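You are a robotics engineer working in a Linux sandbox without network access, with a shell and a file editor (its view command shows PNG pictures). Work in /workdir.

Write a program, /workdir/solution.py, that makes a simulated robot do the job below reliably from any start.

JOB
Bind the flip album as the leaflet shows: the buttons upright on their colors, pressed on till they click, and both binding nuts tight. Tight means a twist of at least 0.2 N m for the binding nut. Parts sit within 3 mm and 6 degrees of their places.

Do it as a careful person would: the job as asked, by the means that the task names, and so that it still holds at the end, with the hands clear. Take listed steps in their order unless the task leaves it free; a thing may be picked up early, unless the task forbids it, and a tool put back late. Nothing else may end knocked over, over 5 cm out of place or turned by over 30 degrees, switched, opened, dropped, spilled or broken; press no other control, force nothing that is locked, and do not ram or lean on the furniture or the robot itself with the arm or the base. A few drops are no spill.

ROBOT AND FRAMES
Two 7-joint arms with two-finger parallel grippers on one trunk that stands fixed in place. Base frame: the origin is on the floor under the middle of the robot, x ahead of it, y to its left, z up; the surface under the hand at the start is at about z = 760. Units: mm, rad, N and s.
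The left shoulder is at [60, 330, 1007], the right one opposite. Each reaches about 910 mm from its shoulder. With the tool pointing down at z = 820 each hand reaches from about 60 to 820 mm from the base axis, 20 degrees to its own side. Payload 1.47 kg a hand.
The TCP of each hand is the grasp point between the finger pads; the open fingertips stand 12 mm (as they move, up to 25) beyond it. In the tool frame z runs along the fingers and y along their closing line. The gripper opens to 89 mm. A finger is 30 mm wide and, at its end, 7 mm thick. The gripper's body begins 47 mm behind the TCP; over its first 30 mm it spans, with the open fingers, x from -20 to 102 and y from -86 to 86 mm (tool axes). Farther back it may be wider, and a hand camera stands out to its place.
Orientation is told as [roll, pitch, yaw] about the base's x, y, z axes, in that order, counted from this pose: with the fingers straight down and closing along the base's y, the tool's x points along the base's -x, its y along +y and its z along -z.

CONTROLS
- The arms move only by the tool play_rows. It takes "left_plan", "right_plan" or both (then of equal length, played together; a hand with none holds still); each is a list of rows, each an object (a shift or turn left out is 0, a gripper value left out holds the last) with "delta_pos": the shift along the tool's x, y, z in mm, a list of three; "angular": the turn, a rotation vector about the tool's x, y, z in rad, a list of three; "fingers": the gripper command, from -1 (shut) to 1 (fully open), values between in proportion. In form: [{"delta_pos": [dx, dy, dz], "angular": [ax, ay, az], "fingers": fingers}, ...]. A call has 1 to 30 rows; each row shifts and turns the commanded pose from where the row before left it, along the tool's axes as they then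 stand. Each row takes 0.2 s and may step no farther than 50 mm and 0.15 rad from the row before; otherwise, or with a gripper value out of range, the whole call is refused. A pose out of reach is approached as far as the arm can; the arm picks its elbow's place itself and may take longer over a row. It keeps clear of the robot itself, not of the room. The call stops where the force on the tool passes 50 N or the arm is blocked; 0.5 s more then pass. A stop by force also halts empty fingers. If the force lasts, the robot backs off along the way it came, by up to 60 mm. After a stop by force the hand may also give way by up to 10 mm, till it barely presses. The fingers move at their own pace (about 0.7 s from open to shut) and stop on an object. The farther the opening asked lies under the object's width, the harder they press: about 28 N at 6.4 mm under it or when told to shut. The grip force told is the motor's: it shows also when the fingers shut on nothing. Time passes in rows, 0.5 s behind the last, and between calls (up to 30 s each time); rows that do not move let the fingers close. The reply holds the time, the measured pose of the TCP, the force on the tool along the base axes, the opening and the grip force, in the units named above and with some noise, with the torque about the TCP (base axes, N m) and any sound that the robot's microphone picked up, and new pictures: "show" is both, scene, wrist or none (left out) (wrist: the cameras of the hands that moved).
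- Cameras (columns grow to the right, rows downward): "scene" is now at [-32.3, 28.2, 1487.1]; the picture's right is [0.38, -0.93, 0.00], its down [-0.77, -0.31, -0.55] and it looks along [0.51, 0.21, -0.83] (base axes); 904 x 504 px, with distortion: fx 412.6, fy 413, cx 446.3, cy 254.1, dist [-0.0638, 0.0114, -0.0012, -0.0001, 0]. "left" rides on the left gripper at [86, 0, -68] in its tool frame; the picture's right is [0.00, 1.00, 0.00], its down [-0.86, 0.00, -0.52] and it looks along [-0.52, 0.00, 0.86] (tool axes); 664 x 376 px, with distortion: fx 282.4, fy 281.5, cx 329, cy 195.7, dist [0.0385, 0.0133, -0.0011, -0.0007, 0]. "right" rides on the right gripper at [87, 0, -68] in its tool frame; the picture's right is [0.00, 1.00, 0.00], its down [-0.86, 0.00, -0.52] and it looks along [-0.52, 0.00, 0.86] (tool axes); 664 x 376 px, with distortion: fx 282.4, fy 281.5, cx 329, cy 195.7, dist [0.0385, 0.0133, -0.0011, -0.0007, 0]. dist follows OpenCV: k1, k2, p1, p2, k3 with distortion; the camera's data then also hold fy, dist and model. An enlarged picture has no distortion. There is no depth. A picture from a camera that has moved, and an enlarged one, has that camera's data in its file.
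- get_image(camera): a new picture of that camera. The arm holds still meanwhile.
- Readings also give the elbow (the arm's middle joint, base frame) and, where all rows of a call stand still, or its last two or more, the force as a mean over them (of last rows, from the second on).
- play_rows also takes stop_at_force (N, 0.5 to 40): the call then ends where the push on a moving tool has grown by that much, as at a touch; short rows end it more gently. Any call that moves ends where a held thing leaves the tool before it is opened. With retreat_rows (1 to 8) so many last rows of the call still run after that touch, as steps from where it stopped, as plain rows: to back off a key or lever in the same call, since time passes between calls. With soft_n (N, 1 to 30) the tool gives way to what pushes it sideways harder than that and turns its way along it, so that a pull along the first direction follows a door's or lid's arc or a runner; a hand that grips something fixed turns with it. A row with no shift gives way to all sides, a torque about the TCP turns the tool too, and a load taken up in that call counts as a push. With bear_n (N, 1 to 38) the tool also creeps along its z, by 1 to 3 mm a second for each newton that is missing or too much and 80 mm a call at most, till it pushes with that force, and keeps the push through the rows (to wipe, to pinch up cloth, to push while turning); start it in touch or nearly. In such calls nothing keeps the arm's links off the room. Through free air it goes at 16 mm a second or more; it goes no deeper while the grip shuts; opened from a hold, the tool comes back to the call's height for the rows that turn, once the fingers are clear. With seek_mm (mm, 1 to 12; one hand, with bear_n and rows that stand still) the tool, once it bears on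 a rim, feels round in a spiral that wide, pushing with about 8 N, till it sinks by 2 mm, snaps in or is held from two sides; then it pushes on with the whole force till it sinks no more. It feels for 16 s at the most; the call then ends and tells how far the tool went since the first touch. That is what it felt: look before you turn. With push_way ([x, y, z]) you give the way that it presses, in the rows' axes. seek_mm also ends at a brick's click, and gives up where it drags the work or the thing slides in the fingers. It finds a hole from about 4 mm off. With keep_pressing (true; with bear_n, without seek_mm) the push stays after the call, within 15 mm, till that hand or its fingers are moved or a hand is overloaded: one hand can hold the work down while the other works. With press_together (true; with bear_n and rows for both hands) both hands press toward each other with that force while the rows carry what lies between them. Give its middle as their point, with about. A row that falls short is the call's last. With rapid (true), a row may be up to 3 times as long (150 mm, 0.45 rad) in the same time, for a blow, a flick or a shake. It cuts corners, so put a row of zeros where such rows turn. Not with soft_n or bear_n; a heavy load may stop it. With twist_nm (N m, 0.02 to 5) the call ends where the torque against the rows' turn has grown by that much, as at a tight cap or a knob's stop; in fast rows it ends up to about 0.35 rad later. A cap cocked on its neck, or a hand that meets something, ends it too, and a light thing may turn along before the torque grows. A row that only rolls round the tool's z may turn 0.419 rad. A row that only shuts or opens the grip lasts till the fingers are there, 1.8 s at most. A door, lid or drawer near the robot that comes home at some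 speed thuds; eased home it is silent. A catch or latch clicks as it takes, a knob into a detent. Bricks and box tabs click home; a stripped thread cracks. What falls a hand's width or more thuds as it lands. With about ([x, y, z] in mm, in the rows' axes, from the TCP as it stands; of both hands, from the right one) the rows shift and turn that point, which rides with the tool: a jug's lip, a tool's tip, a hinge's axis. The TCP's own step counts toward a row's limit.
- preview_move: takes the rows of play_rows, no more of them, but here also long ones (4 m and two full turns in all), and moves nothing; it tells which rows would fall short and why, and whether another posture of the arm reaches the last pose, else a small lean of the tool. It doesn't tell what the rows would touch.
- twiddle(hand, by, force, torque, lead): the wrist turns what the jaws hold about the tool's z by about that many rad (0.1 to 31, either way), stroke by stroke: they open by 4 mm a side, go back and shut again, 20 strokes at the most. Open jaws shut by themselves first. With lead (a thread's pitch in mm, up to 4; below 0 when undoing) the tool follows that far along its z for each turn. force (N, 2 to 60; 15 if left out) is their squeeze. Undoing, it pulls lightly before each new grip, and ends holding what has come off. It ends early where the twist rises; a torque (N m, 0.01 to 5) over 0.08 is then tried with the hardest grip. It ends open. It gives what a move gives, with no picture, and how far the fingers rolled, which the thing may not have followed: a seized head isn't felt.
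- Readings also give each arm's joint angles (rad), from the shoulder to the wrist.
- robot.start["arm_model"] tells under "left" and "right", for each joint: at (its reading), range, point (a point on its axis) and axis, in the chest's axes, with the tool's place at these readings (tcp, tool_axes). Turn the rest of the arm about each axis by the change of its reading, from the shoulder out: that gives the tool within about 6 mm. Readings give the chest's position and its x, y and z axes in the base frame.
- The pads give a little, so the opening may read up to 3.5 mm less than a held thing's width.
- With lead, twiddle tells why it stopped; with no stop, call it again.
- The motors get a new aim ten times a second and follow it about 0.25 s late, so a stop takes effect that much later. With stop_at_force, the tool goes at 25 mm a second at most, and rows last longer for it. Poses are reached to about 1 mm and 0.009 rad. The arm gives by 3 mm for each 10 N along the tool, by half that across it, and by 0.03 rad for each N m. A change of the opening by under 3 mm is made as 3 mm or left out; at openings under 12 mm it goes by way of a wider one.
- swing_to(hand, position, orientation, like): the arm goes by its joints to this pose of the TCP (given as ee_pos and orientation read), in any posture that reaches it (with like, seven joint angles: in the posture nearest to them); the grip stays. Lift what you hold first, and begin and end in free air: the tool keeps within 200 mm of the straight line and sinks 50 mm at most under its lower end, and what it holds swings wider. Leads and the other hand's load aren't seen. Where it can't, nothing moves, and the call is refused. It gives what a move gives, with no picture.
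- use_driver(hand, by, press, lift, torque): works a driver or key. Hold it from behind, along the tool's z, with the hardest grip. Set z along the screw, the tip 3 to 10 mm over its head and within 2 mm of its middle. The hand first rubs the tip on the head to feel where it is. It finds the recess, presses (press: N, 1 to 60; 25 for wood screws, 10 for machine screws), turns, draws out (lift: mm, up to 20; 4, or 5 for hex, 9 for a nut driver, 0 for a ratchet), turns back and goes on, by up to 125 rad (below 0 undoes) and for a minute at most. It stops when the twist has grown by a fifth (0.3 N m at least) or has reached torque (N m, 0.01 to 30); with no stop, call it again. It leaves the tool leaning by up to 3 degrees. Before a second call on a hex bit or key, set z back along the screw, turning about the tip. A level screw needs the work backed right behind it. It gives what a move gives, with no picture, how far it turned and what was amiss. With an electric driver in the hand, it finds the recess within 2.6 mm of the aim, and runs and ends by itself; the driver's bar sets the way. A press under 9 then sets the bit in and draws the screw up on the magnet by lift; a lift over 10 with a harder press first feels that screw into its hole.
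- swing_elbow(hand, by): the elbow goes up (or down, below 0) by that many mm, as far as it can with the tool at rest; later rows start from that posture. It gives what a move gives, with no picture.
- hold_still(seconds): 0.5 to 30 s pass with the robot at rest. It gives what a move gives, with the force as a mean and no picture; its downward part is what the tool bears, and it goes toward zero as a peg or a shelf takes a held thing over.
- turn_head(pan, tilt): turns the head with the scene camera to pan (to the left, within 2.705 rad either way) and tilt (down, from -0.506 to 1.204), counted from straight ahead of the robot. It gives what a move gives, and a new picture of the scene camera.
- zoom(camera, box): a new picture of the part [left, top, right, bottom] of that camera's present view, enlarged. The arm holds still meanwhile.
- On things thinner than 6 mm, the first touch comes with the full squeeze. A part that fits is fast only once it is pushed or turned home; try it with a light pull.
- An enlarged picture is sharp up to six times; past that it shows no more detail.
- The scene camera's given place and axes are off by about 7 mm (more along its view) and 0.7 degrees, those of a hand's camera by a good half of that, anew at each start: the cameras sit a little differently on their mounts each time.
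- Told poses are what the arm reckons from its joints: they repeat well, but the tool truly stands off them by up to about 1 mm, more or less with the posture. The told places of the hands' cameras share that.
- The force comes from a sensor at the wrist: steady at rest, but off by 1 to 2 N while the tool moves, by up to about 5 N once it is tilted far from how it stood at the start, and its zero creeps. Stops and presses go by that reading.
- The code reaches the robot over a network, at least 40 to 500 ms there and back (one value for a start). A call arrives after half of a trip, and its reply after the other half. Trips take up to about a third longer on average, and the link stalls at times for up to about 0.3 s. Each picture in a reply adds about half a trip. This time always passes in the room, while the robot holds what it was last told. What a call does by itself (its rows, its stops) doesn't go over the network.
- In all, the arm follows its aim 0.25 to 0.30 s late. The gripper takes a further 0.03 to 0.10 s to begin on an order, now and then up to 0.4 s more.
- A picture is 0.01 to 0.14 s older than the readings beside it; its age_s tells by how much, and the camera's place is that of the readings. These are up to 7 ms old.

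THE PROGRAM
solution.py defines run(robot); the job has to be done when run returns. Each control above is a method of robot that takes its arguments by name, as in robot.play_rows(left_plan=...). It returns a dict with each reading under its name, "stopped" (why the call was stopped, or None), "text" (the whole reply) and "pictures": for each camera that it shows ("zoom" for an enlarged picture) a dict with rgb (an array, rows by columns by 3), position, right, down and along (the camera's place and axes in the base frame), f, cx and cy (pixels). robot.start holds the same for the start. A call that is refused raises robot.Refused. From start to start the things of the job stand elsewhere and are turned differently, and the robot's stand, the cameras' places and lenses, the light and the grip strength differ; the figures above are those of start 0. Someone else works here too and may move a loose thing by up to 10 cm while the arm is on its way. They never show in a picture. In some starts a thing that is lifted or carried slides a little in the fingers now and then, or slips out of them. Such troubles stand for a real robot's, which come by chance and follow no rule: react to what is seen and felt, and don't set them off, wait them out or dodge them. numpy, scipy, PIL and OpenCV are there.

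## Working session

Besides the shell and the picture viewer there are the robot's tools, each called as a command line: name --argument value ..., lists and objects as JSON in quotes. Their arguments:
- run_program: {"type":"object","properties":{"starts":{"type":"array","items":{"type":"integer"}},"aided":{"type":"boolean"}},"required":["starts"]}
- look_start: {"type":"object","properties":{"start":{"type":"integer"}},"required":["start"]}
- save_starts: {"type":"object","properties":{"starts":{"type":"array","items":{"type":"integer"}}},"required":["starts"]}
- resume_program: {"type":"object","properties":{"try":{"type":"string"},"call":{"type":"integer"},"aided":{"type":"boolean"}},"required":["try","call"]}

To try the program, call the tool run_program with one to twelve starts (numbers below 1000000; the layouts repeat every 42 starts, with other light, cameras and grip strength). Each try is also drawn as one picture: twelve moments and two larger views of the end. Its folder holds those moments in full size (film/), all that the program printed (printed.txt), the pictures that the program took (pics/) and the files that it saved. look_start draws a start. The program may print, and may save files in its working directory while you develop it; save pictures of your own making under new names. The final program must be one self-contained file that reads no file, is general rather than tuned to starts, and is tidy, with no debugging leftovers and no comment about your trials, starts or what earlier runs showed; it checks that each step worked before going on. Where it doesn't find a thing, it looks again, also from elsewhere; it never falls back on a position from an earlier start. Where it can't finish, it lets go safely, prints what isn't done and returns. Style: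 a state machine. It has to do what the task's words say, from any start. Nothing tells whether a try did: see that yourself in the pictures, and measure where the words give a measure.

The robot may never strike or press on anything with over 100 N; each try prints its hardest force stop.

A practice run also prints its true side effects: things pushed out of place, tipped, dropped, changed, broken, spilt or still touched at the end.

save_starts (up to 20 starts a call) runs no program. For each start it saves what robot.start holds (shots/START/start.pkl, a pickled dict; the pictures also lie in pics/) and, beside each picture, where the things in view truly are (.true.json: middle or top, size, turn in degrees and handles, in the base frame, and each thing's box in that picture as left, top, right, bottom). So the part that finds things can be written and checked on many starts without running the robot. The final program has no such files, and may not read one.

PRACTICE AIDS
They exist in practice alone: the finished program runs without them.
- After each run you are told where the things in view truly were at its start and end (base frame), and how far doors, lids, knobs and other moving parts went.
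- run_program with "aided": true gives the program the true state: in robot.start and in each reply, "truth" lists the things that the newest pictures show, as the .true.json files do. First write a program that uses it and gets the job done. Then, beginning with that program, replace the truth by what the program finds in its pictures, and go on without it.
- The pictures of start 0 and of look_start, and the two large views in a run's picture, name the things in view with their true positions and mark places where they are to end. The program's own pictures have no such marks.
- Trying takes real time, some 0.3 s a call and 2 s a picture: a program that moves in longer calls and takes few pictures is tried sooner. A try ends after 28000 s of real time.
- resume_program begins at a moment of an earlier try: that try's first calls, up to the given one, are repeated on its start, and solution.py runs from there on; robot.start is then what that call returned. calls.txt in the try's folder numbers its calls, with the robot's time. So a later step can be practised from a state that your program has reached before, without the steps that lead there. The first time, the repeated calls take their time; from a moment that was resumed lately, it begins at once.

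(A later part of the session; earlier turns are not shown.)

```bash
cd /workdir; cat src/20_view.py src/30_parts.py
```

```text
# ---------------------------------------------------------------- pictures and edge fitting

def told_camera(picture):
    u, _, v = np.linalg.svd(np.array([picture['right'], picture['down'], picture['along']]).T)
    T = pose(picture['position'])
    T[:3, :3] = u @ v
    return T


class View:
    """A picture, free of distortion, and the pose of the camera that took it."""

    def __init__(self, picture, camera=None):
        self.camera = told_camera(picture) if camera is None else camera
        self.f = picture['f']
        self.centre = np.array([picture['cx'], picture['cy']])
        self.rgb = np.ascontiguousarray(picture['rgb'])
        if picture.get('dist') is not None:
            lens = np.array([[self.f, 0, picture['cx']], [0, self.f, picture['cy']], [0, 0, 1]])
            actual = lens.copy()
            actual[1, 1] = picture.get('fy', self.f)
            self.rgb = cv2.undistort(self.rgb, actual, np.array(picture['dist'], float), None, lens)
        self.size = np.array(self.rgb.shape[1::-1])
        self.tone = toned(self.rgb, 1.0)
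        self.hidden = np.zeros(self.rgb.shape[:2], np.uint8)

    def project(self, points):
        d = (np.asarray(points, float) - self.camera[:3, 3]) @ self.camera[:3, :3]
        return d[..., :2] / np.maximum(d[..., 2:], 1.0) * self.f + self.centre

    def shows(self, uv, border=3):
        inside = np.all((uv >= border) & (uv < self.size - 1 - border), axis=-1)
        u, v = np.moveaxis(np.clip(uv, 0, self.size - 1).astype(int), -1, 0)
        return inside & (self.hidden[v, u] == 0)

    def hide(self, points):
        hull = cv2.convexHull(np.clip(self.project(points), -1e4, 1e4).astype(np.int32))
        cv2.fillConvexPoly(self.hidden, hull, 1)

    def slid(self, T, z):
        """The pose that looks the same as T but lies at height z."""
        ray = T[:3, 3] - self.camera[:3, 3]
        return shifted(T, ray * (z - T[2, 3]) / ray[2])

    def mm_per_pixel(self, point):
        return (point - self.camera[:3, 3]) @ self.camera[:3, 2] / self.f

    def flattened(self, T, half, step):
        """The plane z = 0 of T as seen from above (rows along x, columns along y), and where it shows."""
        xs, ys = (np.arange(-round(h / step), round(h / step) + 1) * step for h in half)
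        uv = self.project(moved(T, np.stack(np.broadcast_arrays(xs[:, None], ys[None], 0.0), -1)))
        shrink = step / self.mm_per_pixel(T[:3, 3])
        source = cv2.GaussianBlur(self.rgb, (0, 0), 0.35 * shrink) if shrink > 1.5 else self.rgb
        flat = cv2.remap(source, uv.astype(np.float32), None, cv2.INTER_LINEAR, borderMode=cv2.BORDER_REPLICATE)
        return flat, self.shows(uv)

    def edges(self, points, tangents, reach):
        """For each model point: the image normal, the offset along it to the best edge, whether the
        point is in sight, and how clear that edge is (0 to 1)."""
        uv = self.project(points)
        along = self.project(points + 0.01 * tangents) - uv
        along /= np.linalg.norm(along, axis=1, keepdims=True) + 1e-12
        normal = along[:, ::-1] * (1, -1)
        steps = np.arange(-reach - 1.5, reach + 1.6, 0.5)
        line = uv[:, None] + steps[None, :, None] * normal[:, None]
        profile = np.mean([cv2.remap(self.tone, (line + k * along[:, None]).astype(np.float32), None,
                                     cv2.INTER_LINEAR, borderMode=cv2.BORDER_REPLICATE)
                           for k in (-3, -1.5, 0, 1.5, 3)], axis=0)
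        slope = np.linalg.norm(profile[:, 2:] - profile[:, :-2], axis=2)
        steps, middle = steps[2:-2], slope[:, 1:-1]
        peak = (middle >= slope[:, :-2]) & (middle >= slope[:, 2:]) & (middle > FAINTEST_EDGE)
        merit = peak * np.sqrt(middle) * np.exp(-(steps / reach) ** 2)
        i, j = np.arange(len(uv)), merit.argmax(1)
        a, b, c = slope[i, j], slope[i, j + 1], slope[i, j + 2]
        offset = steps[j] + np.clip(0.25 * (a - c) / np.minimum(a - 2 * b + c, -1e-6), -0.5, 0.5)
        shown = self.shows(uv)
        return normal, offset, shown, (shown & (merit[i, j] > 0)) * b * b / (b * b + FAIR_EDGE ** 2)


def toned(rgb, blur):
    """Brightness on a scale on which edges in shadow count nearly as much as lit ones."""
    return cv2.GaussianBlur(16 * np.sqrt(rgb.astype(np.float32) + 4), (0, 0), blur)


def refine(views, outline, T, spread, reaches=(1.2, 0.8, 0.5, 0.4)):
    """Fits the pose T of an outline to the edges in the views.

    outline(view, eye) gives points and tangents in the thing's frame; spread tells how far T may be off
    (three shifts, three turns); reaches are the search widths in mm. Returns the pose and the share of
    the outline that lies on edges.
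    """
    spread = np.array(spread, float)
    nudges = np.eye(6) * (0.05, 0.05, 0.05, 0.001, 0.001, 0.001)
    x = np.zeros(6)
    for reach in (*reaches, reaches[-1]):
        now = T @ pose(x[:3], x[3:])
        rows, gaps, clears, shown_count = [], [], [], 0
        for view in views:
            points, tangents = outline(view, moved(np.linalg.inv(now), view.camera[:3, 3]))
            pixels = max(2.0, reach / view.mm_per_pixel(now[:3, 3]))
            normal, offset, shown, clear = view.edges(moved(now, points), tangents @ now[:3, :3].T, pixels)
            uv = view.project(moved(now, points))
            slopes = [((view.project(moved(T @ pose(*np.split(x + n, 2)), points)) - uv) * normal).sum(1) / n.max()
                      for n in nudges]
            rows.append(np.array(slopes).T)
            gaps.append(offset)
            clears.append(clear)
            shown_count += shown.sum()
        J, gap, clear = np.vstack(rows), np.concatenate(gaps), np.concatenate(clears)
        if clear.sum() < 8:
            return T, 0.0
        step, scale = np.zeros(6), max(0.5, pixels / 4)
        for _ in range(6):
            weight = clear / (scale ** 2 + (gap - J @ step) ** 2)
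            step = np.linalg.solve(J.T @ (J * weight[:, None]) + np.diag(spread ** -2),
                                   J.T @ (gap * weight) - x / spread ** 2)
        x += step
    on_edge = np.abs(gap - J @ step) < max(1.0, 0.15 / views[0].mm_per_pixel(T[:3, 3]))
    return T @ pose(x[:3], x[3:]), clear[on_edge].sum() / shown_count


def edge_field(flat, shown):
    """Edge directions (as the cosine and sine of the doubled angle), at about equal weight for all edges."""
    tone = toned(flat, 0.7)
    dx, dy = (cv2.Sobel(tone, cv2.CV_32F, *order, scale=1 / 8) for order in ((0, 1), (1, 0)))
    weight = cv2.erode(shown.astype(np.uint8), np.ones((5, 5))) / ((dx * dx + dy * dy).sum(2) + CLEAR_EDGE ** 2)
    return [cv2.GaussianBlur((c.sum(2) * weight).astype(np.float32), (0, 0), 0.7)
            for c in (dx * dx - dy * dy, 2 * dx * dy)]


def match(field, step, outline, yaws, eye):
    """How well an outline, as it looks from eye, fits at each cell of an edge field, and at which yaw best."""
    best, best_yaw = np.full(field[0].shape, -1, np.float32), np.zeros(field[0].shape, np.float32)
    for yaw in yaws:
        spun = level(0, 0, 0, yaw)
        points, tangents = (a @ spun[:3, :3].T for a in outline(eye @ spun[:3, :3]))
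        flat, ahead = ((eye + (p - eye) * eye[2] / (eye[2] - p[:, 2:]))[:, :2]
                       for p in (points, points + 0.01 * tangents))
        angle = 2 * np.arctan2(*(ahead - flat).T[::-1]) + np.pi
        cells = np.round(flat / step).astype(int)
        half = np.abs(cells).max(0)
        score = 0
        for channel, weights in zip(field, (np.cos(angle), np.sin(angle))):
            kernel = np.zeros(2 * half + 1, np.float32)
            np.add.at(kernel, tuple((cells + half).T), weights / len(points))
            score = score + cv2.filter2D(channel, -1, kernel, borderType=cv2.BORDER_CONSTANT)
        best_yaw[score > best] = yaw
        best = np.maximum(best, score)
    return best, best_yaw


def peaks(score, step, gap, count):
    """The highest places of a map, at least gap mm apart, as (score, x, y, cell) counted from its middle."""
    score, found = score.copy(), []
    for _ in range(count):
        cell = np.unravel_index(score.argmax(), score.shape)
        found.append((float(score[cell]), *((np.array(cell) - np.array(score.shape) // 2) * step), cell))
        cv2.circle(score, (int(cell[1]), int(cell[0])), int(gap / step), -9.0, -1)
    return found


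def locate(view, outline, guesses, within, yaws, spread, step=0.6, tries=3):
    """Searches round each guessed pose, in its plane, and fits the best finds. Returns pose and score."""
    finds = []
    for guess in guesses:
        eye = moved(np.linalg.inv(guess), view.camera[:3, 3])
        extent = np.max([np.abs(moved(level(0, 0, 0, yaw), outline(eye)[0])) for yaw in yaws], axis=(0, 1))
        field = edge_field(*view.flattened(guess, extent[:2] + extent[2] + within + 2, step))
        score, yaw = match(field, step, outline, yaws, eye)
        near = tuple(slice(n // 2 - int(within / step), n // 2 + int(within / step) + 1) for n in score.shape)
        finds += [(value, guess @ level(x, y, 0, yaw[near][cell]))
                  for value, x, y, cell in peaks(score[near], step, 4 * step, 2)]
    finds.sort(key=lambda find: -find[0])
    reaches = step * np.array([2.0, 1.4, 0.9, 0.7])
    return max((refine([view], lambda _, eye: outline(eye), T, spread, reaches) for _, T in finds[:tries]),
               key=lambda fit: fit[1])


# ---------------------------------------------------------------- the kinds of parts
# A part's frame lies in the middle of its top face, with x toward the posts once it is in the album.
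# Colours are shares of red and green (red, green and blue add up to 3) next to those of the board's wood,
# in dim and in bright light.

# A way to hold a part: the point between the pads, the tool's headings, the part's width there, how far
# the fingertips may go beyond that point, how far the tool may stand off it sideways, and a penalty.
Hold = namedtuple('Hold', 'centre headings width depths offsets cost')
ACROSS = (np.pi / 2, -np.pi / 2)
ALL_ROUND, HALF_ROUND = np.radians(np.arange(0, 360, 15)), np.radians(np.arange(0, 180, 3))


class Kind:
    round = False
    period = 2 * np.pi          # the turn after which it looks the same
    seat_turns = (0.0,)         # the turns at which it may go into the album
    leans = ring(0.14, 4)       # how it may lie when it doesn't lie level
    seat_tilt = 0.2             # how far the tool may lean when it puts it in place
    seat_margin = 0             # the room that the fingers need there
    least_score = 0.68
    spread = (2, 2, 3, 0.12, 0.12, 0.1)  # how far a fit may shift and turn it
    riser = np.zeros((0, 3))

    def middle(self, T):
        return moved(T, (0, 0, -self.depth / 2))

    def unlike(self, colour):
        return np.min([np.linalg.norm(colour - shade, axis=-1) for shade in self.shades], axis=0)

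    def heights(self, seat):
        """How far over its seat it meets what it goes onto, and how far over it it comes to rest."""
        return POST_HEIGHT + self.depth - seat[2, 3], 0.0

    def yaws(self, within):
        """The turns to try when its yaw is known to within so much."""
        pitch = min(0.2, self.period / 3) if self.round else 0.035
        return np.arange(-min(within, self.period / 2), min(within, self.period / 2), pitch) + pitch / 2


class Sheet(Kind):
    """A page or the front cover."""
    spread = (2, 2, 3, 0.05, 0.05, 0.03)

    def __init__(self, name, shades, depth, marks, reliefs, holds=()):
        self.name, self.shades, self.depth = name, shades, depth
        self.edges = joined(box(0, 0, 0, 29, 60), *(arc(POST_X, s * POST_Y, 0, 3.42) for s in (-1, 1)), marks)
        self.body = np.vstack([block(0, 0, 29, 60, 0, -depth), *reliefs])
        self.riser = block(0, 0, 14, 45, -depth)
        self.holds = [Hold((0, 0, -depth), ACROSS, 58, (3.5, 2), (0, -15, 15, -28, 28), 0),
                      Hold((0, 0, -depth), ACROSS, 58, (-0.3,), (0, -15, 15, -28, 28), 3), *holds]

    def outline(self, eye):
        return self.edges


def page(name, *shades):
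    return Sheet(name, shades, 1.8, joined(box(-9, -28, 0, 16, 26), box(-9, -28, 6, 10.6, 20.6, 1.0)),
                 [block(-9, -28, 12, 22, 6), cylinder(-9.5, 27, 17, 6), block(-11, 27, 12, 22, 6)],
                 [Hold((-9, -22, 3), ACROSS, 21.2, (2, 1), (0,), 1.5)])


class Spacer(Kind):
    name, depth, period, seat_turns = 'spacer', 6.0, np.pi, (0.0, np.pi)
    least_score, spread = 0.75, (2, 2, 3, 0.05, 0.008, 0.03)
    body = block(0, 0, 7, 56, 0, -6)
    riser = np.vstack([block(0, s * 30, 22, 4, -6) for s in (-1, 1)])
    holds = [Hold((0, 0, -3), ACROSS, 14, (2, 0.5), (0, -8, 8, -16, 16, -30, 30), 0)]

    def outline(self, eye):
        return joined(box(0, 0, 0, 7, 56, 1.0, 1.5, eye, 6.0), *(arc(0, s * POST_Y, 0, 3.45, pitch=0.6) for s in (-1, 1)))


class Washer(Kind):
    name, round, radius, depth, seat_turns = 'washer', True, 8.5, 3.6, ALL_ROUND
    leans, seat_margin, least_score = ring(0.3, 4), 4, 0.6
    shades = ((0.92, 0.97), (0.8, 0.93))
    body = cylinder(0, 0, 8.5, 0, -3.6)
    riser = np.vstack([cylinder(0, 0, 5.5, -3.6), cylinder(0, 0, 2.5, 4)])
    holds = [Hold((0, 0, -2), ALL_ROUND, 17, (2.4, 1.2), (0, -8, 8), 0)]

    def yaws(self, within):
        return (0.0,)

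    def outline(self, eye):
        return joined(drum(eye, 8.5, -0.74, -3.4), arc(0, 0, -0.74, 8.5, *facing(eye, 0, 0, 8.5)),
                      arc(0, 0, 0, 3.42, pitch=0.6))


class Button(Kind):
    round, radius, depth = True, 11.0, 10.0
    leans, seat_tilt, seat_margin, least_score = ring(0.5, 4), 0.1, 2, 0.7
    body = cylinder(0, 0, 11, 0, -10)
    holds = [Hold((0, 0, -5), ACROSS, 22, (3, 1, -1, -2), (0, -8, 8), 0),
             Hold((0, 0, -5), ALL_ROUND, 22, (3, 1, -1, -2), (0, -8, 8), 0.4)]

    def __init__(self, name, shades, peg_y, *icon):
        self.name, self.shades, self.peg_y = name, shades, peg_y
        self.icon = joined(*map(polygon, icon))

    def outline(self, eye):
        return joined(drum(eye, 11, -0.8, -9.6), self.icon)

    def heights(self, seat):
        return PEG_HEIGHT, PEG_HEIGHT - 0.7


class Nut(Kind):
    name, round, radius, depth, period, seat_turns = 'nut', True, 12.4, 20.0, 2 * np.pi / NUT_TEETH, ALL_ROUND
    leans, seat_tilt, least_score = ring(0.25, 4), 0.08, 0.66
    shades = ((1.42, 1.2), (1.3, 1.18))
    body = np.vstack([cylinder(0, 0, 12.4, 0, -8), cylinder(0, 0, 6, -8, -20)])
    holds = [Hold((0, 0, -4.5), ALL_ROUND, 24.8, (4.5, 2), (0, -8, 8), 0)]

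    def outline(self, eye):
        toward, half = facing(eye, 0, 0, 12.4)
        return joined(knurl(0, 11.4), knurl(-1, 12.4), knurl(-8, 12.4, toward, half - 0.1))

    def heights(self, seat):
        entry, _ = super().heights(seat)
        return entry, entry - NUT_ENTRY


BUTTONS = [
    Button('pumpkin button', ((1.6, 0.96), (1.4, 0.95), (1.2, 0.95)), 42,
           '-6.8,3.9 -6.8,1.6 -7.4,0 -6.8,-1.6 -6.8,-3.9 -5.4,-5.7 -3.7,-6.6 -1.9,-6.85 0.9,-6.4 2.3,-5.6 3.5,-4.1 '
           '3.6,-1.7 3.9,-1.1 7,-1.6 7.2,0 4,0.8 3.6,1.7 3.5,4.1 2.3,5.6 0.9,6.4 -1.9,6.85 -3.7,6.6 -5.4,5.7',
           '-0.95,-3.95 -0.95,-1.3 1.7,-2.65', '-0.95,3.95 -0.95,1.3 1.7,2.65'),
    Button('ghost button', ((0.85, 0.7), (0.95, 0.72)), 14,
           '-7.4,5.55 -7.4,-5.55 -1.5,-4.6 -0.2,-6.4 1.1,-6.9 1.7,-6.3 1.15,-4.2 4.4,-3.75 5.8,-3.1 7,-1.6 7.4,0 '
           '7,1.6 5.8,3.1 4.4,3.75 1.15,4.2 1.7,6.3 1.1,6.9 -0.2,6.4 -1.5,4.6'),
    Button('cat button', ((0.9, 1.36), (0.93, 1.27)), -14,
           '-7.4,-3.9 -6.5,-4.1 -5.9,-5.9 -2.7,-6.9 0.7,-5.5 0.5,-4 -2.8,-5 -4.9,-4.4 -5.4,-2.8 -3.6,-3.2 -1.8,-3.1 '
           '-0.3,-2.3 0.8,-1 2.4,-2.3 7.3,-2.2 5.6,0.4 5.6,3.2 7.3,5.8 2.4,5.9 0.9,4.6 -0.3,6 -2.4,6.8 -4.1,6.8 '
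           '-6,6.1 -7.4,6.1'),
    Button('bat button', ((1.24, 1.22), (1.07, 1.17), (0.9, 1.1)), -42,
           '-0.25,-8.3 4.1,-4.6 1.3,-2.4 0.9,-1.2 4.2,-1 2.6,0 4.2,1 0.9,1.2 1.3,2.4 4.1,4.6 -0.25,8.3 -0.35,6.25 '
           '-3.1,5.15 -1.85,3.45 -4.1,2.15 -3.4,0.9 -4.5,0 -3.4,-0.9 -4.1,-2.15 -1.85,-3.45 -3.1,-5.15 -0.35,-6.25')]
BACK_COVER = page('back cover', (1.16, 1.04))
SHEETS = [page('green page', (0.91, 1.37)), page('cream page', (0.9, 0.99)),
          page('purple page', (0.85, 0.68)), page('orange page', (1.63, 0.97), (1.4, 0.95)),
          Sheet('front cover', ((0.83, 0.91),), 2.6,
                joined(*(arc(PEG_X, button.peg_y, 0, 12.42, pitch=1.5) for button in BUTTONS)),
                [cylinder(PEG_X, button.peg_y, 2.5, PEG_HEIGHT) for button in BUTTONS])]
SPACER, WASHER, NUT = Spacer(), Washer(), Nut()

JIG = np.vstack([block(0, s * 65, 35, 4, 0.5) for s in (-1, 1)]
                + [block(r * 32, s * 58, 3, 11, 0.5) for r in (-1, 1) for s in (-1, 1)]
                + [cylinder(POST_X, s * POST_Y, 3, POST_HEIGHT) for s in (-1, 1)])


def board_outline(eye):
    return box(0, 0, 0, *BOARD_HALF, 5.0, 5.0, eye, BOARD_DEPTH)


def posts_outline(eye, sides, top):
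    return joined(*(edge for s in sides for edge in (
        arc(POST_X, s * POST_Y, top, 2.0, pitch=0.5), flanks(eye, POST_X, s * POST_Y, top - 1.5, top - 7.5, 2.9))))


Step = namedtuple('Step', 'kind seat')


def leaflet():
    """The steps of the job: each part and its place in the album's frame."""
    z = 0.0
    for sheet in SHEETS:
        yield Step(SPACER, level(POST_X, 0, z + SPACER.depth))
        z += SPACER.depth + sheet.depth
        yield Step(sheet, level(0, 0, z))
    for button in BUTTONS:
        yield Step(button, level(PEG_X, button.peg_y, z + button.depth))
    for kind in (WASHER, NUT):
        z += kind.depth
        for side in (1, -1):
            yield Step(kind, level(POST_X, side * POST_Y, z))


STEPS = list(leaflet())
```

```bash
cd /workdir; cat src/35_bench.py src/40_survey.py
```

```text
# ---------------------------------------------------------------- what is known of the workplace

class Part:
    def __init__(self, kind, T):
        self.kind, self.pose = kind, T
        self.seen_by = []       # the hands that have just measured it from near by

    @property
    def middle(self):
        return self.kind.middle(self.pose)

    @property
    def body(self):
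        return moved(self.pose, self.kind.body)


class Relief:
    """The heights of everything round the board, on a grid of 1 mm."""
    HALF = np.array([300, 640])

    def __init__(self, board, points):
        self.board, self.frame = board, np.linalg.inv(levelled(board, 0.0))
        x, y = np.ogrid[-self.HALF[0]:self.HALF[0] + 1, -self.HALF[1]:self.HALF[1] + 1]
        high = (np.abs(x) <= BOARD_HALF[0]) & (np.abs(y) <= BOARD_HALF[1]) | (x >= CLUTTER_X)
        z = np.maximum(np.where(high, BOARD_Z, TABLE_Z), TABLE_Z + (x - WALL_X) / WALL_SLOPE).astype(np.float32)
        np.maximum.at(z, self.cells(points), points[:, 2])
        self.maps = {0: z}

    def cells(self, points):
        cells = np.clip(np.rint(moved(self.frame, points)[..., :2]).astype(int) + self.HALF, 0, 2 * self.HALF)
        return cells[..., 0], cells[..., 1]

    def heights(self, points, margin=0):
        """The greatest height within margin (whole mm) of each point."""
        if margin not in self.maps:
            self.maps[margin] = cv2.dilate(self.maps[0], cv2.getStructuringElement(cv2.MORPH_ELLIPSE, (2 * margin + 1,) * 2))
        return self.maps[margin][self.cells(points)]

    def room(self, points, margin=0):
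        """How far these points may sink before one touches."""
        return (points[..., 2] - self.heights(points, margin)).min(-1)

    def overreach(self, points):
        """How far these points stand in the wall behind the board."""
        local = moved(self.frame, points)
        return max(0.0, (local[:, 0] - WALL_X - WALL_SLOPE * (local[:, 2] - TABLE_Z)).max())


class Bench:
    def __init__(self, board):
        self.board, self.album = board, levelled(board, ALBUM_Z)
        self.risers, self.loose = [], []
        self.registered = False
        self.done = 0           # steps of the leaflet

    def move(self, by):
        """Moves the board with everything on it."""
        self.board, self.album = by @ self.board, by @ self.album
        for part in self.risers + self.loose:
            part.pose = by @ part.pose

    def seat(self, index=None):
        """A step's part in its place; by default that of the step at hand."""
        kind, seat = STEPS[self.done if index is None else index]
        return Part(kind, self.album @ seat)

    def bound(self):
        return [Part(BACK_COVER, self.album), *(self.seat(index) for index in range(self.done))]

    def top_sheet(self):
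        return [part for part in self.bound() if isinstance(part.kind, Sheet)][-1]

    def wanted(self):
        return Counter(step.kind for step in STEPS[self.done:])

    def update(self, part, sighting):
        """Takes over a closer measurement of a loose part; the riser that it lies on goes with it."""
        T, z = sighting.part.pose, RISER_Z + part.kind.depth
        if part in self.risers and tilt_of(T) < 0.12 and abs(T[2, 3] - z) < 4:
            part.pose = sighting.view.slid(levelled(T), z)
        else:
            self.risers = [Part(riser.kind, riser.pose) if riser is part else riser for riser in self.risers]
            part.pose = settled(sighting, self.relief(without=[part]), 3).pose

    def relief(self, without=(), plus=()):
        parts = [part for part in (*self.bound(), *self.loose, *plus) if part not in without]
        return Relief(self.board, np.vstack([moved(self.album, JIG), *(part.body for part in parts),
                                             *(moved(part.pose, part.kind.riser) for part in self.risers)]))


# ---------------------------------------------------------------- finding the board and the parts

Sighting = namedtuple('Sighting', 'score part view')
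Hint = namedtuple('Hint', 'value kind pose chart')
BOARD_SPREAD = (10, 10, 10, 0.012, 0.012, 0.02)


def find_board(view):
    """The board's pose in a wide picture, or None."""
    middle = view.slid(view.camera @ level(0, 0, 1), BOARD_Z)
    T, score = locate(view, board_outline, [level(*middle[:3, 3])], 400, np.radians(np.arange(-20, 21)),
                      BOARD_SPREAD, step=5.0)
    return T if score > 0.75 else None


def fit_board(views, board):
    """Fits the board's rim against the dark table."""
    tones = [view.tone for view in views]
    for view in views:
        view.tone = toned(np.minimum(view.rgb, 0.25 * np.percentile(view.rgb, 85, axis=(0, 1))), 1.0)
    board, _ = refine(views, lambda _, eye: board_outline(eye), board, BOARD_SPREAD, (25, 20, 14, 10, 6, 4, 2))
    for view, tone in zip(views, tones):
        view.tone = tone
    return refine(views, lambda _, eye: board_outline(eye), board, BOARD_SPREAD, (1.5, 1.0))[0]


def find_album(view, bench, within):
    """The album's pose, from its topmost sheet and, unless a button is next, from the bare posts."""
    sheet = bench.top_sheet()
    height = sheet.pose[2, 3] - bench.album[2, 3]
    sides = (-1,) if bench.bound()[-1].kind is NUT else (1, -1)
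    posts = lambda eye: posts_outline(eye, sides, POST_HEIGHT - height)
    T, score = locate(view, lambda eye: joined(sheet.kind.edges, posts(eye)), [sheet.pose], within,
                      sheet.kind.yaws(0.07), (2, 2, 3, 0.002, 0.002, 0.03), step=0.8)
    if score < 0.45:
        raise Setback('the album does not show clearly')
    if bench.seat().kind not in BUTTONS:
        T, _ = refine([view], lambda _, eye: posts(eye), T, (1.5, 1.5, 0.3, 0.002, 0.002, 0.02), (1.5, 1.0, 0.6, 0.4))
    return raised(levelled(T), -height)


def measure(view, part, within, yaws, other_leans=True):
    """Fits a part within so many mm of its pose and near one of these turns, at other leans if need be."""
    kind, T = part.kind, part.pose
    step = max(0.5 if kind.round else 0.8, 1.3 * view.mm_per_pixel(T[:3, 3]))
    fit = locate(view, kind.outline, [T], within, yaws, kind.spread, step)
    if other_leans and fit[1] < kind.least_score + 0.1:
        guesses = [pose(part.middle, lean) @ level(0, 0, kind.depth / 2, yaw_of(T)) for lean in [(0, 0, 0), *kind.leans]]
        other = locate(view, kind.outline, guesses, within, yaws, kind.spread, step, tries=5)
        fit = other if other[1] > fit[1] + 0.03 else fit
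    in_sight = view.shows(view.project(moved(fit[0], kind.body[::7]))).mean()
    return Sighting(fit[1] * min(1.0, in_sight / 0.7), Part(kind, fit[0]), view)


def settled(sighting, relief, within):
    """The part slid along the line of sight till it rests on something, if that is within so many mm."""
    _, part, view = sighting
    T = part.pose
    if tilt_of(T) < 0.05:
        T = levelled(T)
    shifts = sorted(np.arange(-within, within + 0.1, 0.25), key=abs)
    body = part.kind.body[::7] * (0.9, 0.9, 1)
    for U in (view.slid(T, T[2, 3] + shift) for shift in shifts):
        if abs(relief.room(moved(U, body))) <= 0.15:
            return Part(part.kind, U)
    return Part(part.kind, T)


class Chart:
    """What one view shows of a stretch of the workplace, seen from above in the plane of the parts' tops."""
    STEP = 1.25

    def __init__(self, view, relief, middle, half):
        self.view, self.relief = view, relief
        self.frame = relief.board @ level(*middle, 11)
        self.eye = moved(np.linalg.inv(self.frame), view.camera[:3, 3])
        flat, self.shown = view.flattened(self.frame, half, self.STEP)
        self.field = edge_field(flat, self.shown)
        bare, shown = view.flattened(relief.board, np.array(BOARD_HALF) - 5, 4.0)
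        self.wood = np.median(bare[shown] if shown.any() else flat.reshape(-1, 3), axis=0) + 4
        self.colour, self.light = self.coloured(flat)
        cells = np.moveaxis(np.indices(self.shown.shape), 0, -1) - np.array(self.shown.shape) // 2
        self.places = moved(self.frame, np.dstack([cells * self.STEP, np.zeros(self.shown.shape)]))
        self.open = self.shown & (middle[0] + cells[..., 0] * self.STEP < WALL_X)

    def coloured(self, rgb):
        share = (rgb + 4.0) / self.wood
        return share[..., :2] / share.mean(-1, keepdims=True), share.mean(-1)

    def cover(self, part):
        """Leaves what this part hides out of the search for colours."""
        hull = cv2.convexHull(self.view.project(part.body[::7]).astype(np.int32))
        mask = cv2.fillConvexPoly(np.zeros_like(self.view.hidden), hull, 1)
        self.open &= cv2.remap(mask, self.view.project(self.places).astype(np.float32), None, cv2.INTER_NEAREST) == 0

    def matches(self, outline, yaws, count, gap, bonus=0.0):
        score, yaw = match(self.field, self.STEP, outline, yaws, self.eye)
        return [(value, self.frame @ level(x, y, 0, yaw[cell]))
                for value, x, y, cell in peaks((score + bonus) * self.open, self.STEP, gap, count) if value > 0.25]

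    def sheet_hints(self):
        for value, T in self.matches(lambda _: box(0, 0, 0, 29, 60), HALF_ROUND, 5, 40):
            bands = [self.view.flattened(T @ level(s * POST_X, 0, 0), (6, 30), 2.0)[0] for s in (-1, 1)]
            colours = [self.coloured(np.median(band, axis=(0, 1)))[0] for band in bands]
            for kind in {min([BACK_COVER, *SHEETS], key=lambda kind: kind.unlike(colour)) for colour in colours}:
                yield Hint(value - min(map(kind.unlike, colours)), kind, T, self)

    def hints(self, kind):
        if kind is SPACER:
            for value, T in self.matches(SPACER.outline, HALF_ROUND, 8, 12):
                strip = self.view.flattened(T, (3, 50), 2.0)[0]
                if self.coloured(np.percentile(strip, 75, axis=(0, 1)))[1] < 0.6:
                    yield Hint(value, kind, T, self)
            return
        alike = np.exp(-(kind.unlike(self.colour) / 0.13) ** 2) * (self.light > 0.12) * self.open
        disc = cv2.getStructuringElement(cv2.MORPH_ELLIPSE, (2 * round(kind.radius / self.STEP) + 1,) * 2)
        share = cv2.filter2D(alike.astype(np.float32), -1, disc / disc.sum())
        rim = lambda eye: drum(eye, kind.radius, 0, -min(kind.depth, 9))
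        for value, T in self.matches(rim, (0.0,), 4, 22, 0.6 * share):
            if value > 0.6:
                yield Hint(value, kind, T, self)

    def fitted(self, kind, T):
        """Fits a part whose top shows at T; it is taken to lie on what the line of sight meets first."""
        for z in np.arange(ALBUM_Z + POST_HEIGHT, TABLE_Z, -1.0):
            top = self.view.slid(T, z + kind.depth)
            if np.median(self.relief.heights(moved(top, ring(4, 6)))) >= z:
                break
        if kind.round:
            return measure(self.view, Part(kind, top), 7, kind.yaws(np.pi))
        flips = np.arange(0, kind.period, np.pi)
        return measure(self.view, Part(kind, top), 4, np.add.outer(flips, kind.yaws(0.05)).ravel())


def same_place(a, b):
    """Whether two parts lie so that they can only be one and the same thing."""
    return (a.kind.round == b.kind.round and isinstance(a.kind, Sheet) == isinstance(b.kind, Sheet)
            and np.linalg.norm(a.middle[:2] - b.middle[:2]) < (14 if a.kind.round else 10)
            and abs(a.middle[2] - b.middle[2]) < 20)


def confirmed(hints, wanted, known):
    """Follows up the hints, best first, till the wanted parts are found for sure. Known parts are passed by."""
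    fits, kept = [], []
    for hint in sorted(hints, key=lambda hint: -hint.value):
        kind = hint.kind
        sure = [s for s in kept if s.part.kind is kind and s.score >= kind.least_score + 0.1]
        tried = [other for other, _ in fits if other.kind is kind]
        if len(sure) >= wanted[kind] or len(tried) >= wanted[kind] + 5 or any(apart(hint.pose, o.pose) < 8 for o in tried):
            continue
        fits.append((hint, hint.chart.fitted(kind, hint.pose)))
        kept = []
        for _, sighting in sorted(fits, key=lambda fit: fit[0].kind.least_score - fit[1].score - 0.4 * fit[0].value):
            part, others = sighting.part, [s.part for s in kept]
            if (sighting.score >= part.kind.least_score and sum(o.kind is part.kind for o in others) < wanted[part.kind]
                    and not any(same_place(part, other) for other in others + known)):
                kept.append(sighting)
    return kept


def sightings(charts, wanted, known):
    """The wanted parts (so many of each kind) that the charts show, apart from the known ones."""
    hints = [hint for chart in charts if set(wanted) & set(SHEETS) for hint in chart.sheet_hints()]
    hints += [hint for chart in charts if SPACER in wanted for hint in chart.hints(SPACER)]
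    found = confirmed(hints, wanted, known)
    for chart, part in product(charts, known + [sighting.part for sighting in found]):
        if part.kind is not SHEETS[-1]:
            chart.cover(part)
    return found + confirmed([hint for chart, kind in product(charts, wanted) if kind.round
                              for hint in chart.hints(kind)], wanted, known)
```

```bash
cd /workdir; cat src/50_hand.py src/60_plan.py
```

```text
# ---------------------------------------------------------------- the robot

def fingertip(opening):
    """How far the fingertips stand beyond the TCP."""
    return np.sqrt(55 ** 2 - (opening / 2 - 9) ** 2) - 30.04


def finger_command(opening):
    return float(np.clip(2 * opening / FULL_OPENING - 1, -1, 1))


def finger_outline(opening):
    """The fingers' edges that the hand camera sees, in the tool frame."""
    z, edges = fingertip(opening) - 0.18 * ((opening - 20) / 69) ** 2, []
    for s in (-1, 1):
        y = s * (opening / 2 + 0.06)
        edges += [line((14.6, y + s * 2.5, z - 0.33), (14.6, y + s * 6, z - 0.33), 0.5),
                  line((16, y + s * 6.85, z - 3), (16, y + s * 6.85, z - 13), 0.7),
                  line((-11, y, z - 0.53), (11, y, z - 0.53), 1.0),
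                  line((-14.86, y, z - 6), (-14.86, y, z - 32), 1.0),
                  line((7.66, y + s * 13.87, z - 5.19), (7.66, y + s * 13.87, z - 14.19), 0.7),
                  line((7.66, y + s * 8, z - 3.19), (7.66, y + s * 10.5, z - 3.19), 0.4)]
    return joined(*edges)


@lru_cache(None)
def gripper_body(width, opening):
    """Points on the gripper's underside, in the tool frame, as it goes from opening to width."""
    z, inner, outer = fingertip(width), width / 2, opening / 2
    side = np.vstack([
        lattice(span(-15.5, 15.5, 2.5), span(inner + 0.5, outer + 6.8, 2.5), [z]),
        lattice([-15.5, 15.5], [inner + 0.5, outer + 6.8], span(z - 4, z - 40, 4)),
        lattice(span(-8, 8, 4), [outer + 10.5, outer + 14], [z - 5]),
        *(lattice(span(-15, 15, 5), span(outer + near, outer + far, 5), [z - rise])
          for near, far, rise in ((0, 20, 41), (20, 32, 50), (32, 53, 60)))])
    return np.vstack([side, side * (1, -1, 1), lattice(span(-28, 28, 6), span(-54, 54, 6), [-47]),
                      lattice(span(30, 104, 6), span(-30, 30, 6), [-55]),
                      lattice([-50, 50, 104], [-50, 50], [-100])])


def tool_at(place, yaw, lean=(0, 0, 0)):
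    return pose(place, lean) @ level(0, 0, 0, yaw) @ DOWN


def heading(tool):
    return yaw_of(tool @ DOWN)


class Link:
    """The robot's controls; keeps the latest readings and the sounds heard."""

    def __init__(self, robot):
        self.robot, self.now = robot, dict(robot.start)
        self.lenses = dict(robot.start['pictures'])
        self.heard = ''

    def call(self, control, **arguments):
        try:
            reply = getattr(self.robot, control)(**arguments)
        except self.robot.Refused as refusal:
            raise Setback(f'{control} was refused: {refusal}') from refusal
        self.now.update(reply)
        self.heard += str(reply.get('heard') or '')
        return reply

    def zoom(self, camera, camera_pose, points):
        """An enlarged picture of the part of a camera's view that holds these points."""
        lens = self.lenses[camera]
        size = np.array(lens['rgb'].shape[1::-1])
        d = moved(np.linalg.inv(camera_pose), points)
        ray = np.clip(d[:, :2] / np.maximum(d[:, 2:], 1.0), -1.5, 1.5)
        uv = ray * (1 + lens['dist'][0] * (ray * ray).sum(1, keepdims=True)) * lens['f'] + (lens['cx'], lens['cy'])
        extent = size * np.clip((np.ptp(uv, axis=0) / size).max(), 1 / 6, 1)
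        corner = np.clip((uv.min(0) + uv.max(0) - extent) / 2, 0, size - extent)
        return self.call('zoom', camera=camera, box=[int(v) for v in (*corner, *(corner + extent))])['pictures']['zoom']


Load = namedtuple('Load', 'kind pose width')  # a held part, with its pose in the tool frame


class Hand:
    """One arm with its gripper and camera."""

    def __init__(self, link, name):
        self.link, self.name = link, name
        self.side = 1 if name == 'left' else -1
        self.shoulder = SHOULDER * (1, self.side, 1)
        self.mount = pose(CAMERA_PLACE, (0, -CAMERA_TILT, 0)) @ level(0, 0, 0, np.pi / 2)
        self.calibrated = False
        self.aim = self.pose    # where the tool should stand, given what it was last told
        self.load = None

    def reading(self, name):
        return self.link.now[f'{self.name}_{name}']

    @property
    def pose(self):
        return pose(self.reading('ee_pos'), Rotation.from_euler('xyz', self.reading('orientation')).as_rotvec()) @ DOWN

    @property
    def opening(self):
        return self.reading('gripper_width')

    @property
    def carried(self):
        return Part(self.load.kind, self.pose @ self.load.pose)

    def body(self, opening=None):
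        """Points on the gripper, as it goes to that opening, and on its load, in the tool frame."""
        points = gripper_body(*sorted((round(self.opening), round(opening or self.opening))))
        return np.vstack([points, moved(self.load.pose, self.load.kind.body[::5])]) if self.load else points

    def bearing(self, tool):
        wrist = moved(tool, (0, 0, -WRIST_LENGTH)) - self.shoulder
        return np.arctan2(wrist[1], wrist[0])

    def roll(self, tool):
        """Where the last joint stands in its range at this pose, counted like the yaw."""
        return wrapped(heading(tool) + np.pi - self.bearing(tool))

    def present_roll(self):
        joint = self.side * self.reading('joint angles')[6]
        return joint + wrapped(self.roll(self.pose) - joint)

    def reaches(self, tool):
        wrist = (moved(tool, (0, 0, -WRIST_LENGTH)) - self.shoulder) @ tool[:3, :3]
        return (np.hypot(np.hypot(*wrist[:2]) - SHOULDER_OFFSET, wrist[2]) <= ARM_LENGTH
                and abs(self.roll(tool)) <= MAX_ROLL)

    def rest_pose(self):
        place = PARK * (1, self.side, 1)
        return tool_at(place, np.clip(self.present_roll(), -2, 2) - np.pi + self.bearing(tool_at(place, 0)))

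    def way(self, goal, step):
        """Poses on the straight way to goal; the hand turns the way round that its last joint allows."""
        start = self.aim
        turn = wrapped(heading(goal) - heading(start))
        if abs(turn) > 0.3:
            turn = self.roll(goal) - self.present_roll() + wrapped(self.bearing(goal) - self.bearing(start))
        shift, lean = goal[:3, 3] - start[:3, 3], lean_of(start @ DOWN)
        tip = lean_of(goal @ DOWN) - lean
        n = int(max(np.linalg.norm(shift) / step, (abs(turn) + np.linalg.norm(tip)) / 0.14)) + 1
        return [tool_at(start[:3, 3] + t * shift, heading(start) + t * turn, lean + t * tip)
                for t in np.arange(1, n + 1) / n]

    def play(self, poses, opening=None, touch=None):
        """Moves through the poses, or till the push has grown by touch; returns whether it has."""
        rows, last = [], self.aim
        for goal in poses:
            jump = goal[:3, 3] - last[:3, 3]
            for share in np.linspace(1, 0, int(np.linalg.norm(jump) / 45) + 2)[1:]:
                reached = shifted(goal, -share * jump)
                step, last = np.linalg.inv(last) @ reached, reached
                rows.append({'delta_pos': step[:3, 3].tolist(), 'angular': turn_of(step).tolist()})
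        if opening is not None:
            rows[0]['fingers'] = finger_command(opening)
        options = {'stop_at_force': touch} if touch else {}
        for first in range(0, len(rows), 30):
            stopped = self.link.call('play_rows', **{f'{self.name}_plan': rows[first:first + 30]}, **options)['stopped']
            self.aim = self.pose
            if self.load and not self.holds(self.load.width):
                kind, self.load = self.load.kind, None
                raise Setback(f'the {kind.name} slipped out of the fingers')
            if stopped and touch and 'force' in stopped:
                return True
            if stopped:
                raise Setback(stopped)
        miss = np.linalg.inv(last) @ self.pose
        if np.linalg.norm(miss[:3, 3]) > 15:
            raise Setback(f'the {self.name} arm fell short')
        if np.linalg.norm(miss[:3, 3]) < 2.5 and np.linalg.norm(turn_of(miss)) < 0.02:
            self.aim = last @ pose(0.4 * miss[:3, 3], 0.3 * turn_of(miss))
        return False

    def go(self, goal, step=25.0, touch=None):
        return self.play(self.way(goal, step), touch=touch)

    def travel(self, goal, relief, opening=None):
        """Goes over everything in the way, and ends at goal or as far over it as keeps it clear."""
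        body = self.body(opening)
        poses = [shifted(T, -relief.board[:3, 0] * relief.overreach(moved(T, body)))
                 for T in (self.aim, *self.way(goal, 25.0))]
        lifts = [max(0, CLEARANCE - relief.room(points, 8), LOWEST_TRAVEL - points[:, 2].min())
                 for points in (moved(T, body) for T in poses)]
        lifts = np.array(lifts) + [T[2, 3] for T in poses]
        ridge = np.minimum(np.maximum.accumulate(lifts), np.maximum.accumulate(lifts[::-1])[::-1])
        ridge[:-1] = np.maximum(ridge[:-1], ridge[1:])
        self.play([raised(T, z - T[2, 3]) for T, z in zip(poses, ridge)], opening)

    def approach(self, goal, up, heights, touch=TOUCH):
        """Comes down to goal along up, feeling its way and righting itself at each of these heights.
        Returns the height at which it touched something, or None."""
        for height in heights:
            ahead = (self.pose[:3, 3] - goal[:3, 3]) @ up - height
            if self.go(shifted(goal, height * up), np.clip(ahead / 5, 1.2, 5.0), touch):
                return (self.pose[:3, 3] - goal[:3, 3]) @ up
        return None

    def ease(self):
        """Backs off till the hand no longer presses down."""
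        push = self.reading('ft_force')[2]
        if push > TOUCH:
            self.go(raised(self.aim, GIVE * push))

    def grip(self, opening):
        self.link.call('play_rows', **{f'{self.name}_plan': [{'fingers': finger_command(opening)}]})

    def holds(self, width):
        return width - 4 < self.opening < width + 4

    def release(self):
        """Lets go of the load, and returns it as it lies."""
        part, width = self.carried, self.load.width
        self.load = None
        self.grip(width + RELEASE)
        return part

    def view(self, points, margin):
        """An enlarged picture of these points, with a margin round them."""
        corners = np.vstack([points + side for side in ring(margin, 8)])
        picture = self.link.zoom(self.name, self.pose @ self.mount, corners)
        return View(picture, self.pose @ self.mount)

    def view_past(self, points, margin):
        """The same of things beyond the hand: what the fingers and their load hide is left out."""
        view, y, z = self.view(points, margin), self.opening / 2, fingertip(self.opening)
        finger = np.vstack([lattice([-15.5, 16.5], [y, y + 7.5], [z, z - 50]), lattice([-8, 8], [y + 15], [z - 3, z - 50])])
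        for side in (-1, 1):
            view.hide(moved(self.pose, finger * (1, side, 1)))
        if self.load:
            view.hide(self.carried.body)
        return view

    def calibrate(self):
        """Finds how the camera truly sits on the hand from the look of the fingers."""
        views = []
        for opening in (FULL_OPENING, 50, 20):
            self.grip(opening)
            outline = finger_outline(self.opening)
            views.append(self.view(moved(self.pose, outline[0]), 12))
            views[-1].outline, views[-1].camera = outline, self.mount
        seen, score = refine(views, lambda view, _: view.outline, np.eye(4), (4, 4, 4, 0.005, 0.005, 0.005),
                             (8, 7, 6, 4, 2.5, 1.5, 0.8, 0.5))
        if score < 0.6:
            raise Setback(f'the {self.name} camera does not show its fingers clearly')
        self.mount, self.calibrated = np.linalg.inv(seen) @ self.mount, True


# ---------------------------------------------------------------- planning

Grasp = namedtuple('Grasp', 'hand tool width gap')    # the tool's pose is in the part's frame
Plan = namedtuple('Plan', 'part grasp goal binds')    # binds: the goal is the part's place in the album
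PITCHES = (0, *(sign * pitch for pitch in (0.08, 0.18, 0.3, 0.45, 0.6) for sign in (1, -1)))
APPROACHES = ((12, 3, 0.0), (6, 1, 1.5))              # the opening over the width, the room round it, a penalty


@lru_cache(None)
def grips(kind):
    """All ways to hold a kind of part: the tool's poses in the part's frame, the widths and the penalties."""
    ways = [(level(*hold.centre, turn) @ DOWN @ pose(turn=(0, pitch, 0)) @ level(offset, 0, depth - fingertip(hold.width)),
             hold.width, hold.cost + 1.5 * abs(pitch) + 0.3 * (hold.depths[0] - depth) + abs(offset) / 16)
            for hold in kind.holds
            for turn, pitch, depth, offset in product(hold.headings, PITCHES, hold.depths, hold.offsets)]
    return [np.array(column) for column in zip(*ways)]


def tool_tilt(tools):
    return np.arccos(np.clip(-tools[..., 2, 2], -1, 1))


class Planner:
    """Finds ways to move one loose part. The first of the hands is preferred; so are closing lines other
    than the shunned ones."""

    def __init__(self, bench, hands, shunned, part, ignoring=()):
        self.bench, self.hands, self.shunned, self.part = bench, hands, shunned, part
        self.relief = bench.relief(without=[part, *ignoring])

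    def room(self, grasp, T, gap, margin):
        """How far the gripper stays over everything when it holds the part at T."""
        tool = T @ grasp.tool
        if not (grasp.hand.reaches(tool) and grasp.hand.reaches(raised(tool, 60))):
            return -np.inf
        return self.relief.room(moved(tool, gripper_body(grasp.width, grasp.width + gap)), margin)

    def grasps(self, T, most_pitch=np.inf):
        """The grasps by which the part can be picked up at T, best first."""
        tools, widths, costs = grips(self.part.kind)
        placed = T @ tools
        costs = costs + 2.5 * tool_tilt(placed) + sum(1.5 * (np.abs(placed[:, :3, 1] @ line) > 0.9) for line in self.shunned)
        usable = np.flatnonzero((tool_tilt(tools) <= most_pitch + 0.001) & (tool_tilt(placed) <= MOST_TOOL_TILT))
        totals = costs[usable, None, None] + np.array([0, 0.5])[:, None] + [cost for _, _, cost in APPROACHES]
        for k, hand, approach in zip(*np.unravel_index(np.argsort(totals, axis=None, kind='stable'), totals.shape)):
            gap, margin, _ = APPROACHES[approach]
            grasp = Grasp(self.hands[hand], tools[usable[k]], widths[usable[k]], gap)
            if self.room(grasp, T, gap, margin) >= 0.2:
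                yield grasp

    def direct(self, T=None):
        """A plan that takes the part from T, by default from where it lies, straight into the album."""
        kind, T = self.part.kind, self.part.pose if T is None else T
        seats = [self.bench.seat().pose @ level(0, 0, 0, turn) for turn in kind.seat_turns]
        for grasp in self.grasps(T, kind.seat_tilt):
            best_roll = MAX_ROLL if kind is NUT else grasp.hand.roll(T @ grasp.tool) / 2
            for seat in sorted(seats, key=lambda seat: abs(grasp.hand.roll(seat @ grasp.tool) - best_roll)):
                if self.room(grasp, seat, 1, kind.seat_margin) >= -0.5:
                    return Plan(self.part, grasp, seat, True)
        return None

    def free_spots(self):
        """Level poses on the bare board, those near the album first."""
        kind, board = self.part.kind, self.bench.board
        body = kind.body[::23]
        for x, y, _ in sorted(lattice(span(-90, 90, 10), span(-360, 360, 15), [0]), key=np.linalg.norm):
            for turn in ALL_ROUND[::2]:
                spot = level(x, y, kind.depth, turn)
                if (np.all(np.abs(moved(spot, body)[:, :2]) < np.array(BOARD_HALF) - 20)
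                        and self.relief.room(moved(board @ spot, body), 20 if kind.round else 8) > -0.5):
                    yield board @ spot
                elif kind.round:
                    break

    def relay(self, onward=True):
        """A plan that sets the part down on a free spot; with onward, on one from where it can be bound."""
        spots, verdicts = list(self.free_spots()), {}
        low_enough = (grasp for grasp in self.grasps(self.part.pose) if MOST_DROP + self.part.kind.depth
                      + moved(grasp.tool, gripper_body(grasp.width, grasp.width + RELEASE))[:, 2].min() > 0.1)
        for grasp, (index, spot) in ((g, s) for g in islice(low_enough, 12) for s in enumerate(spots)):
            room = self.room(grasp, spot, RELEASE, 4)
            if room >= -MOST_DROP and abs(grasp.hand.roll(spot @ grasp.tool)) < 2:
                if onward and index not in verdicts and len(verdicts) < 40:
                    verdicts[index] = self.direct(spot)
                if not onward or verdicts.get(index):
                    return Plan(self.part, grasp, raised(spot, max(0, -room)), False)
        return None


def viewpoints(hand, relief, target, first_heading, distance):
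    """Poses from which a hand's camera has a clear view of a point, best first."""
    outward = np.cross((0, 0, 1), hand.shoulder - target)
    for tilt, turn in product((0, 0.2, 0.4, 0.6), sorted(wrapped(ALL_ROUND), key=abs)):
        tool = tool_at(target, first_heading + turn, tilt * outward / np.linalg.norm(outward)) @ level(-20, 0, -distance)
        sight = np.linspace(target, (tool @ hand.mount)[:3, 3], 80)[3:]
        if (hand.reaches(tool) and relief.room(sight, 3) > 0
                and relief.room(moved(tool, gripper_body(LOOKING_OPENING, LOOKING_OPENING)), 8) >= CLEARANCE):
            yield tool
```

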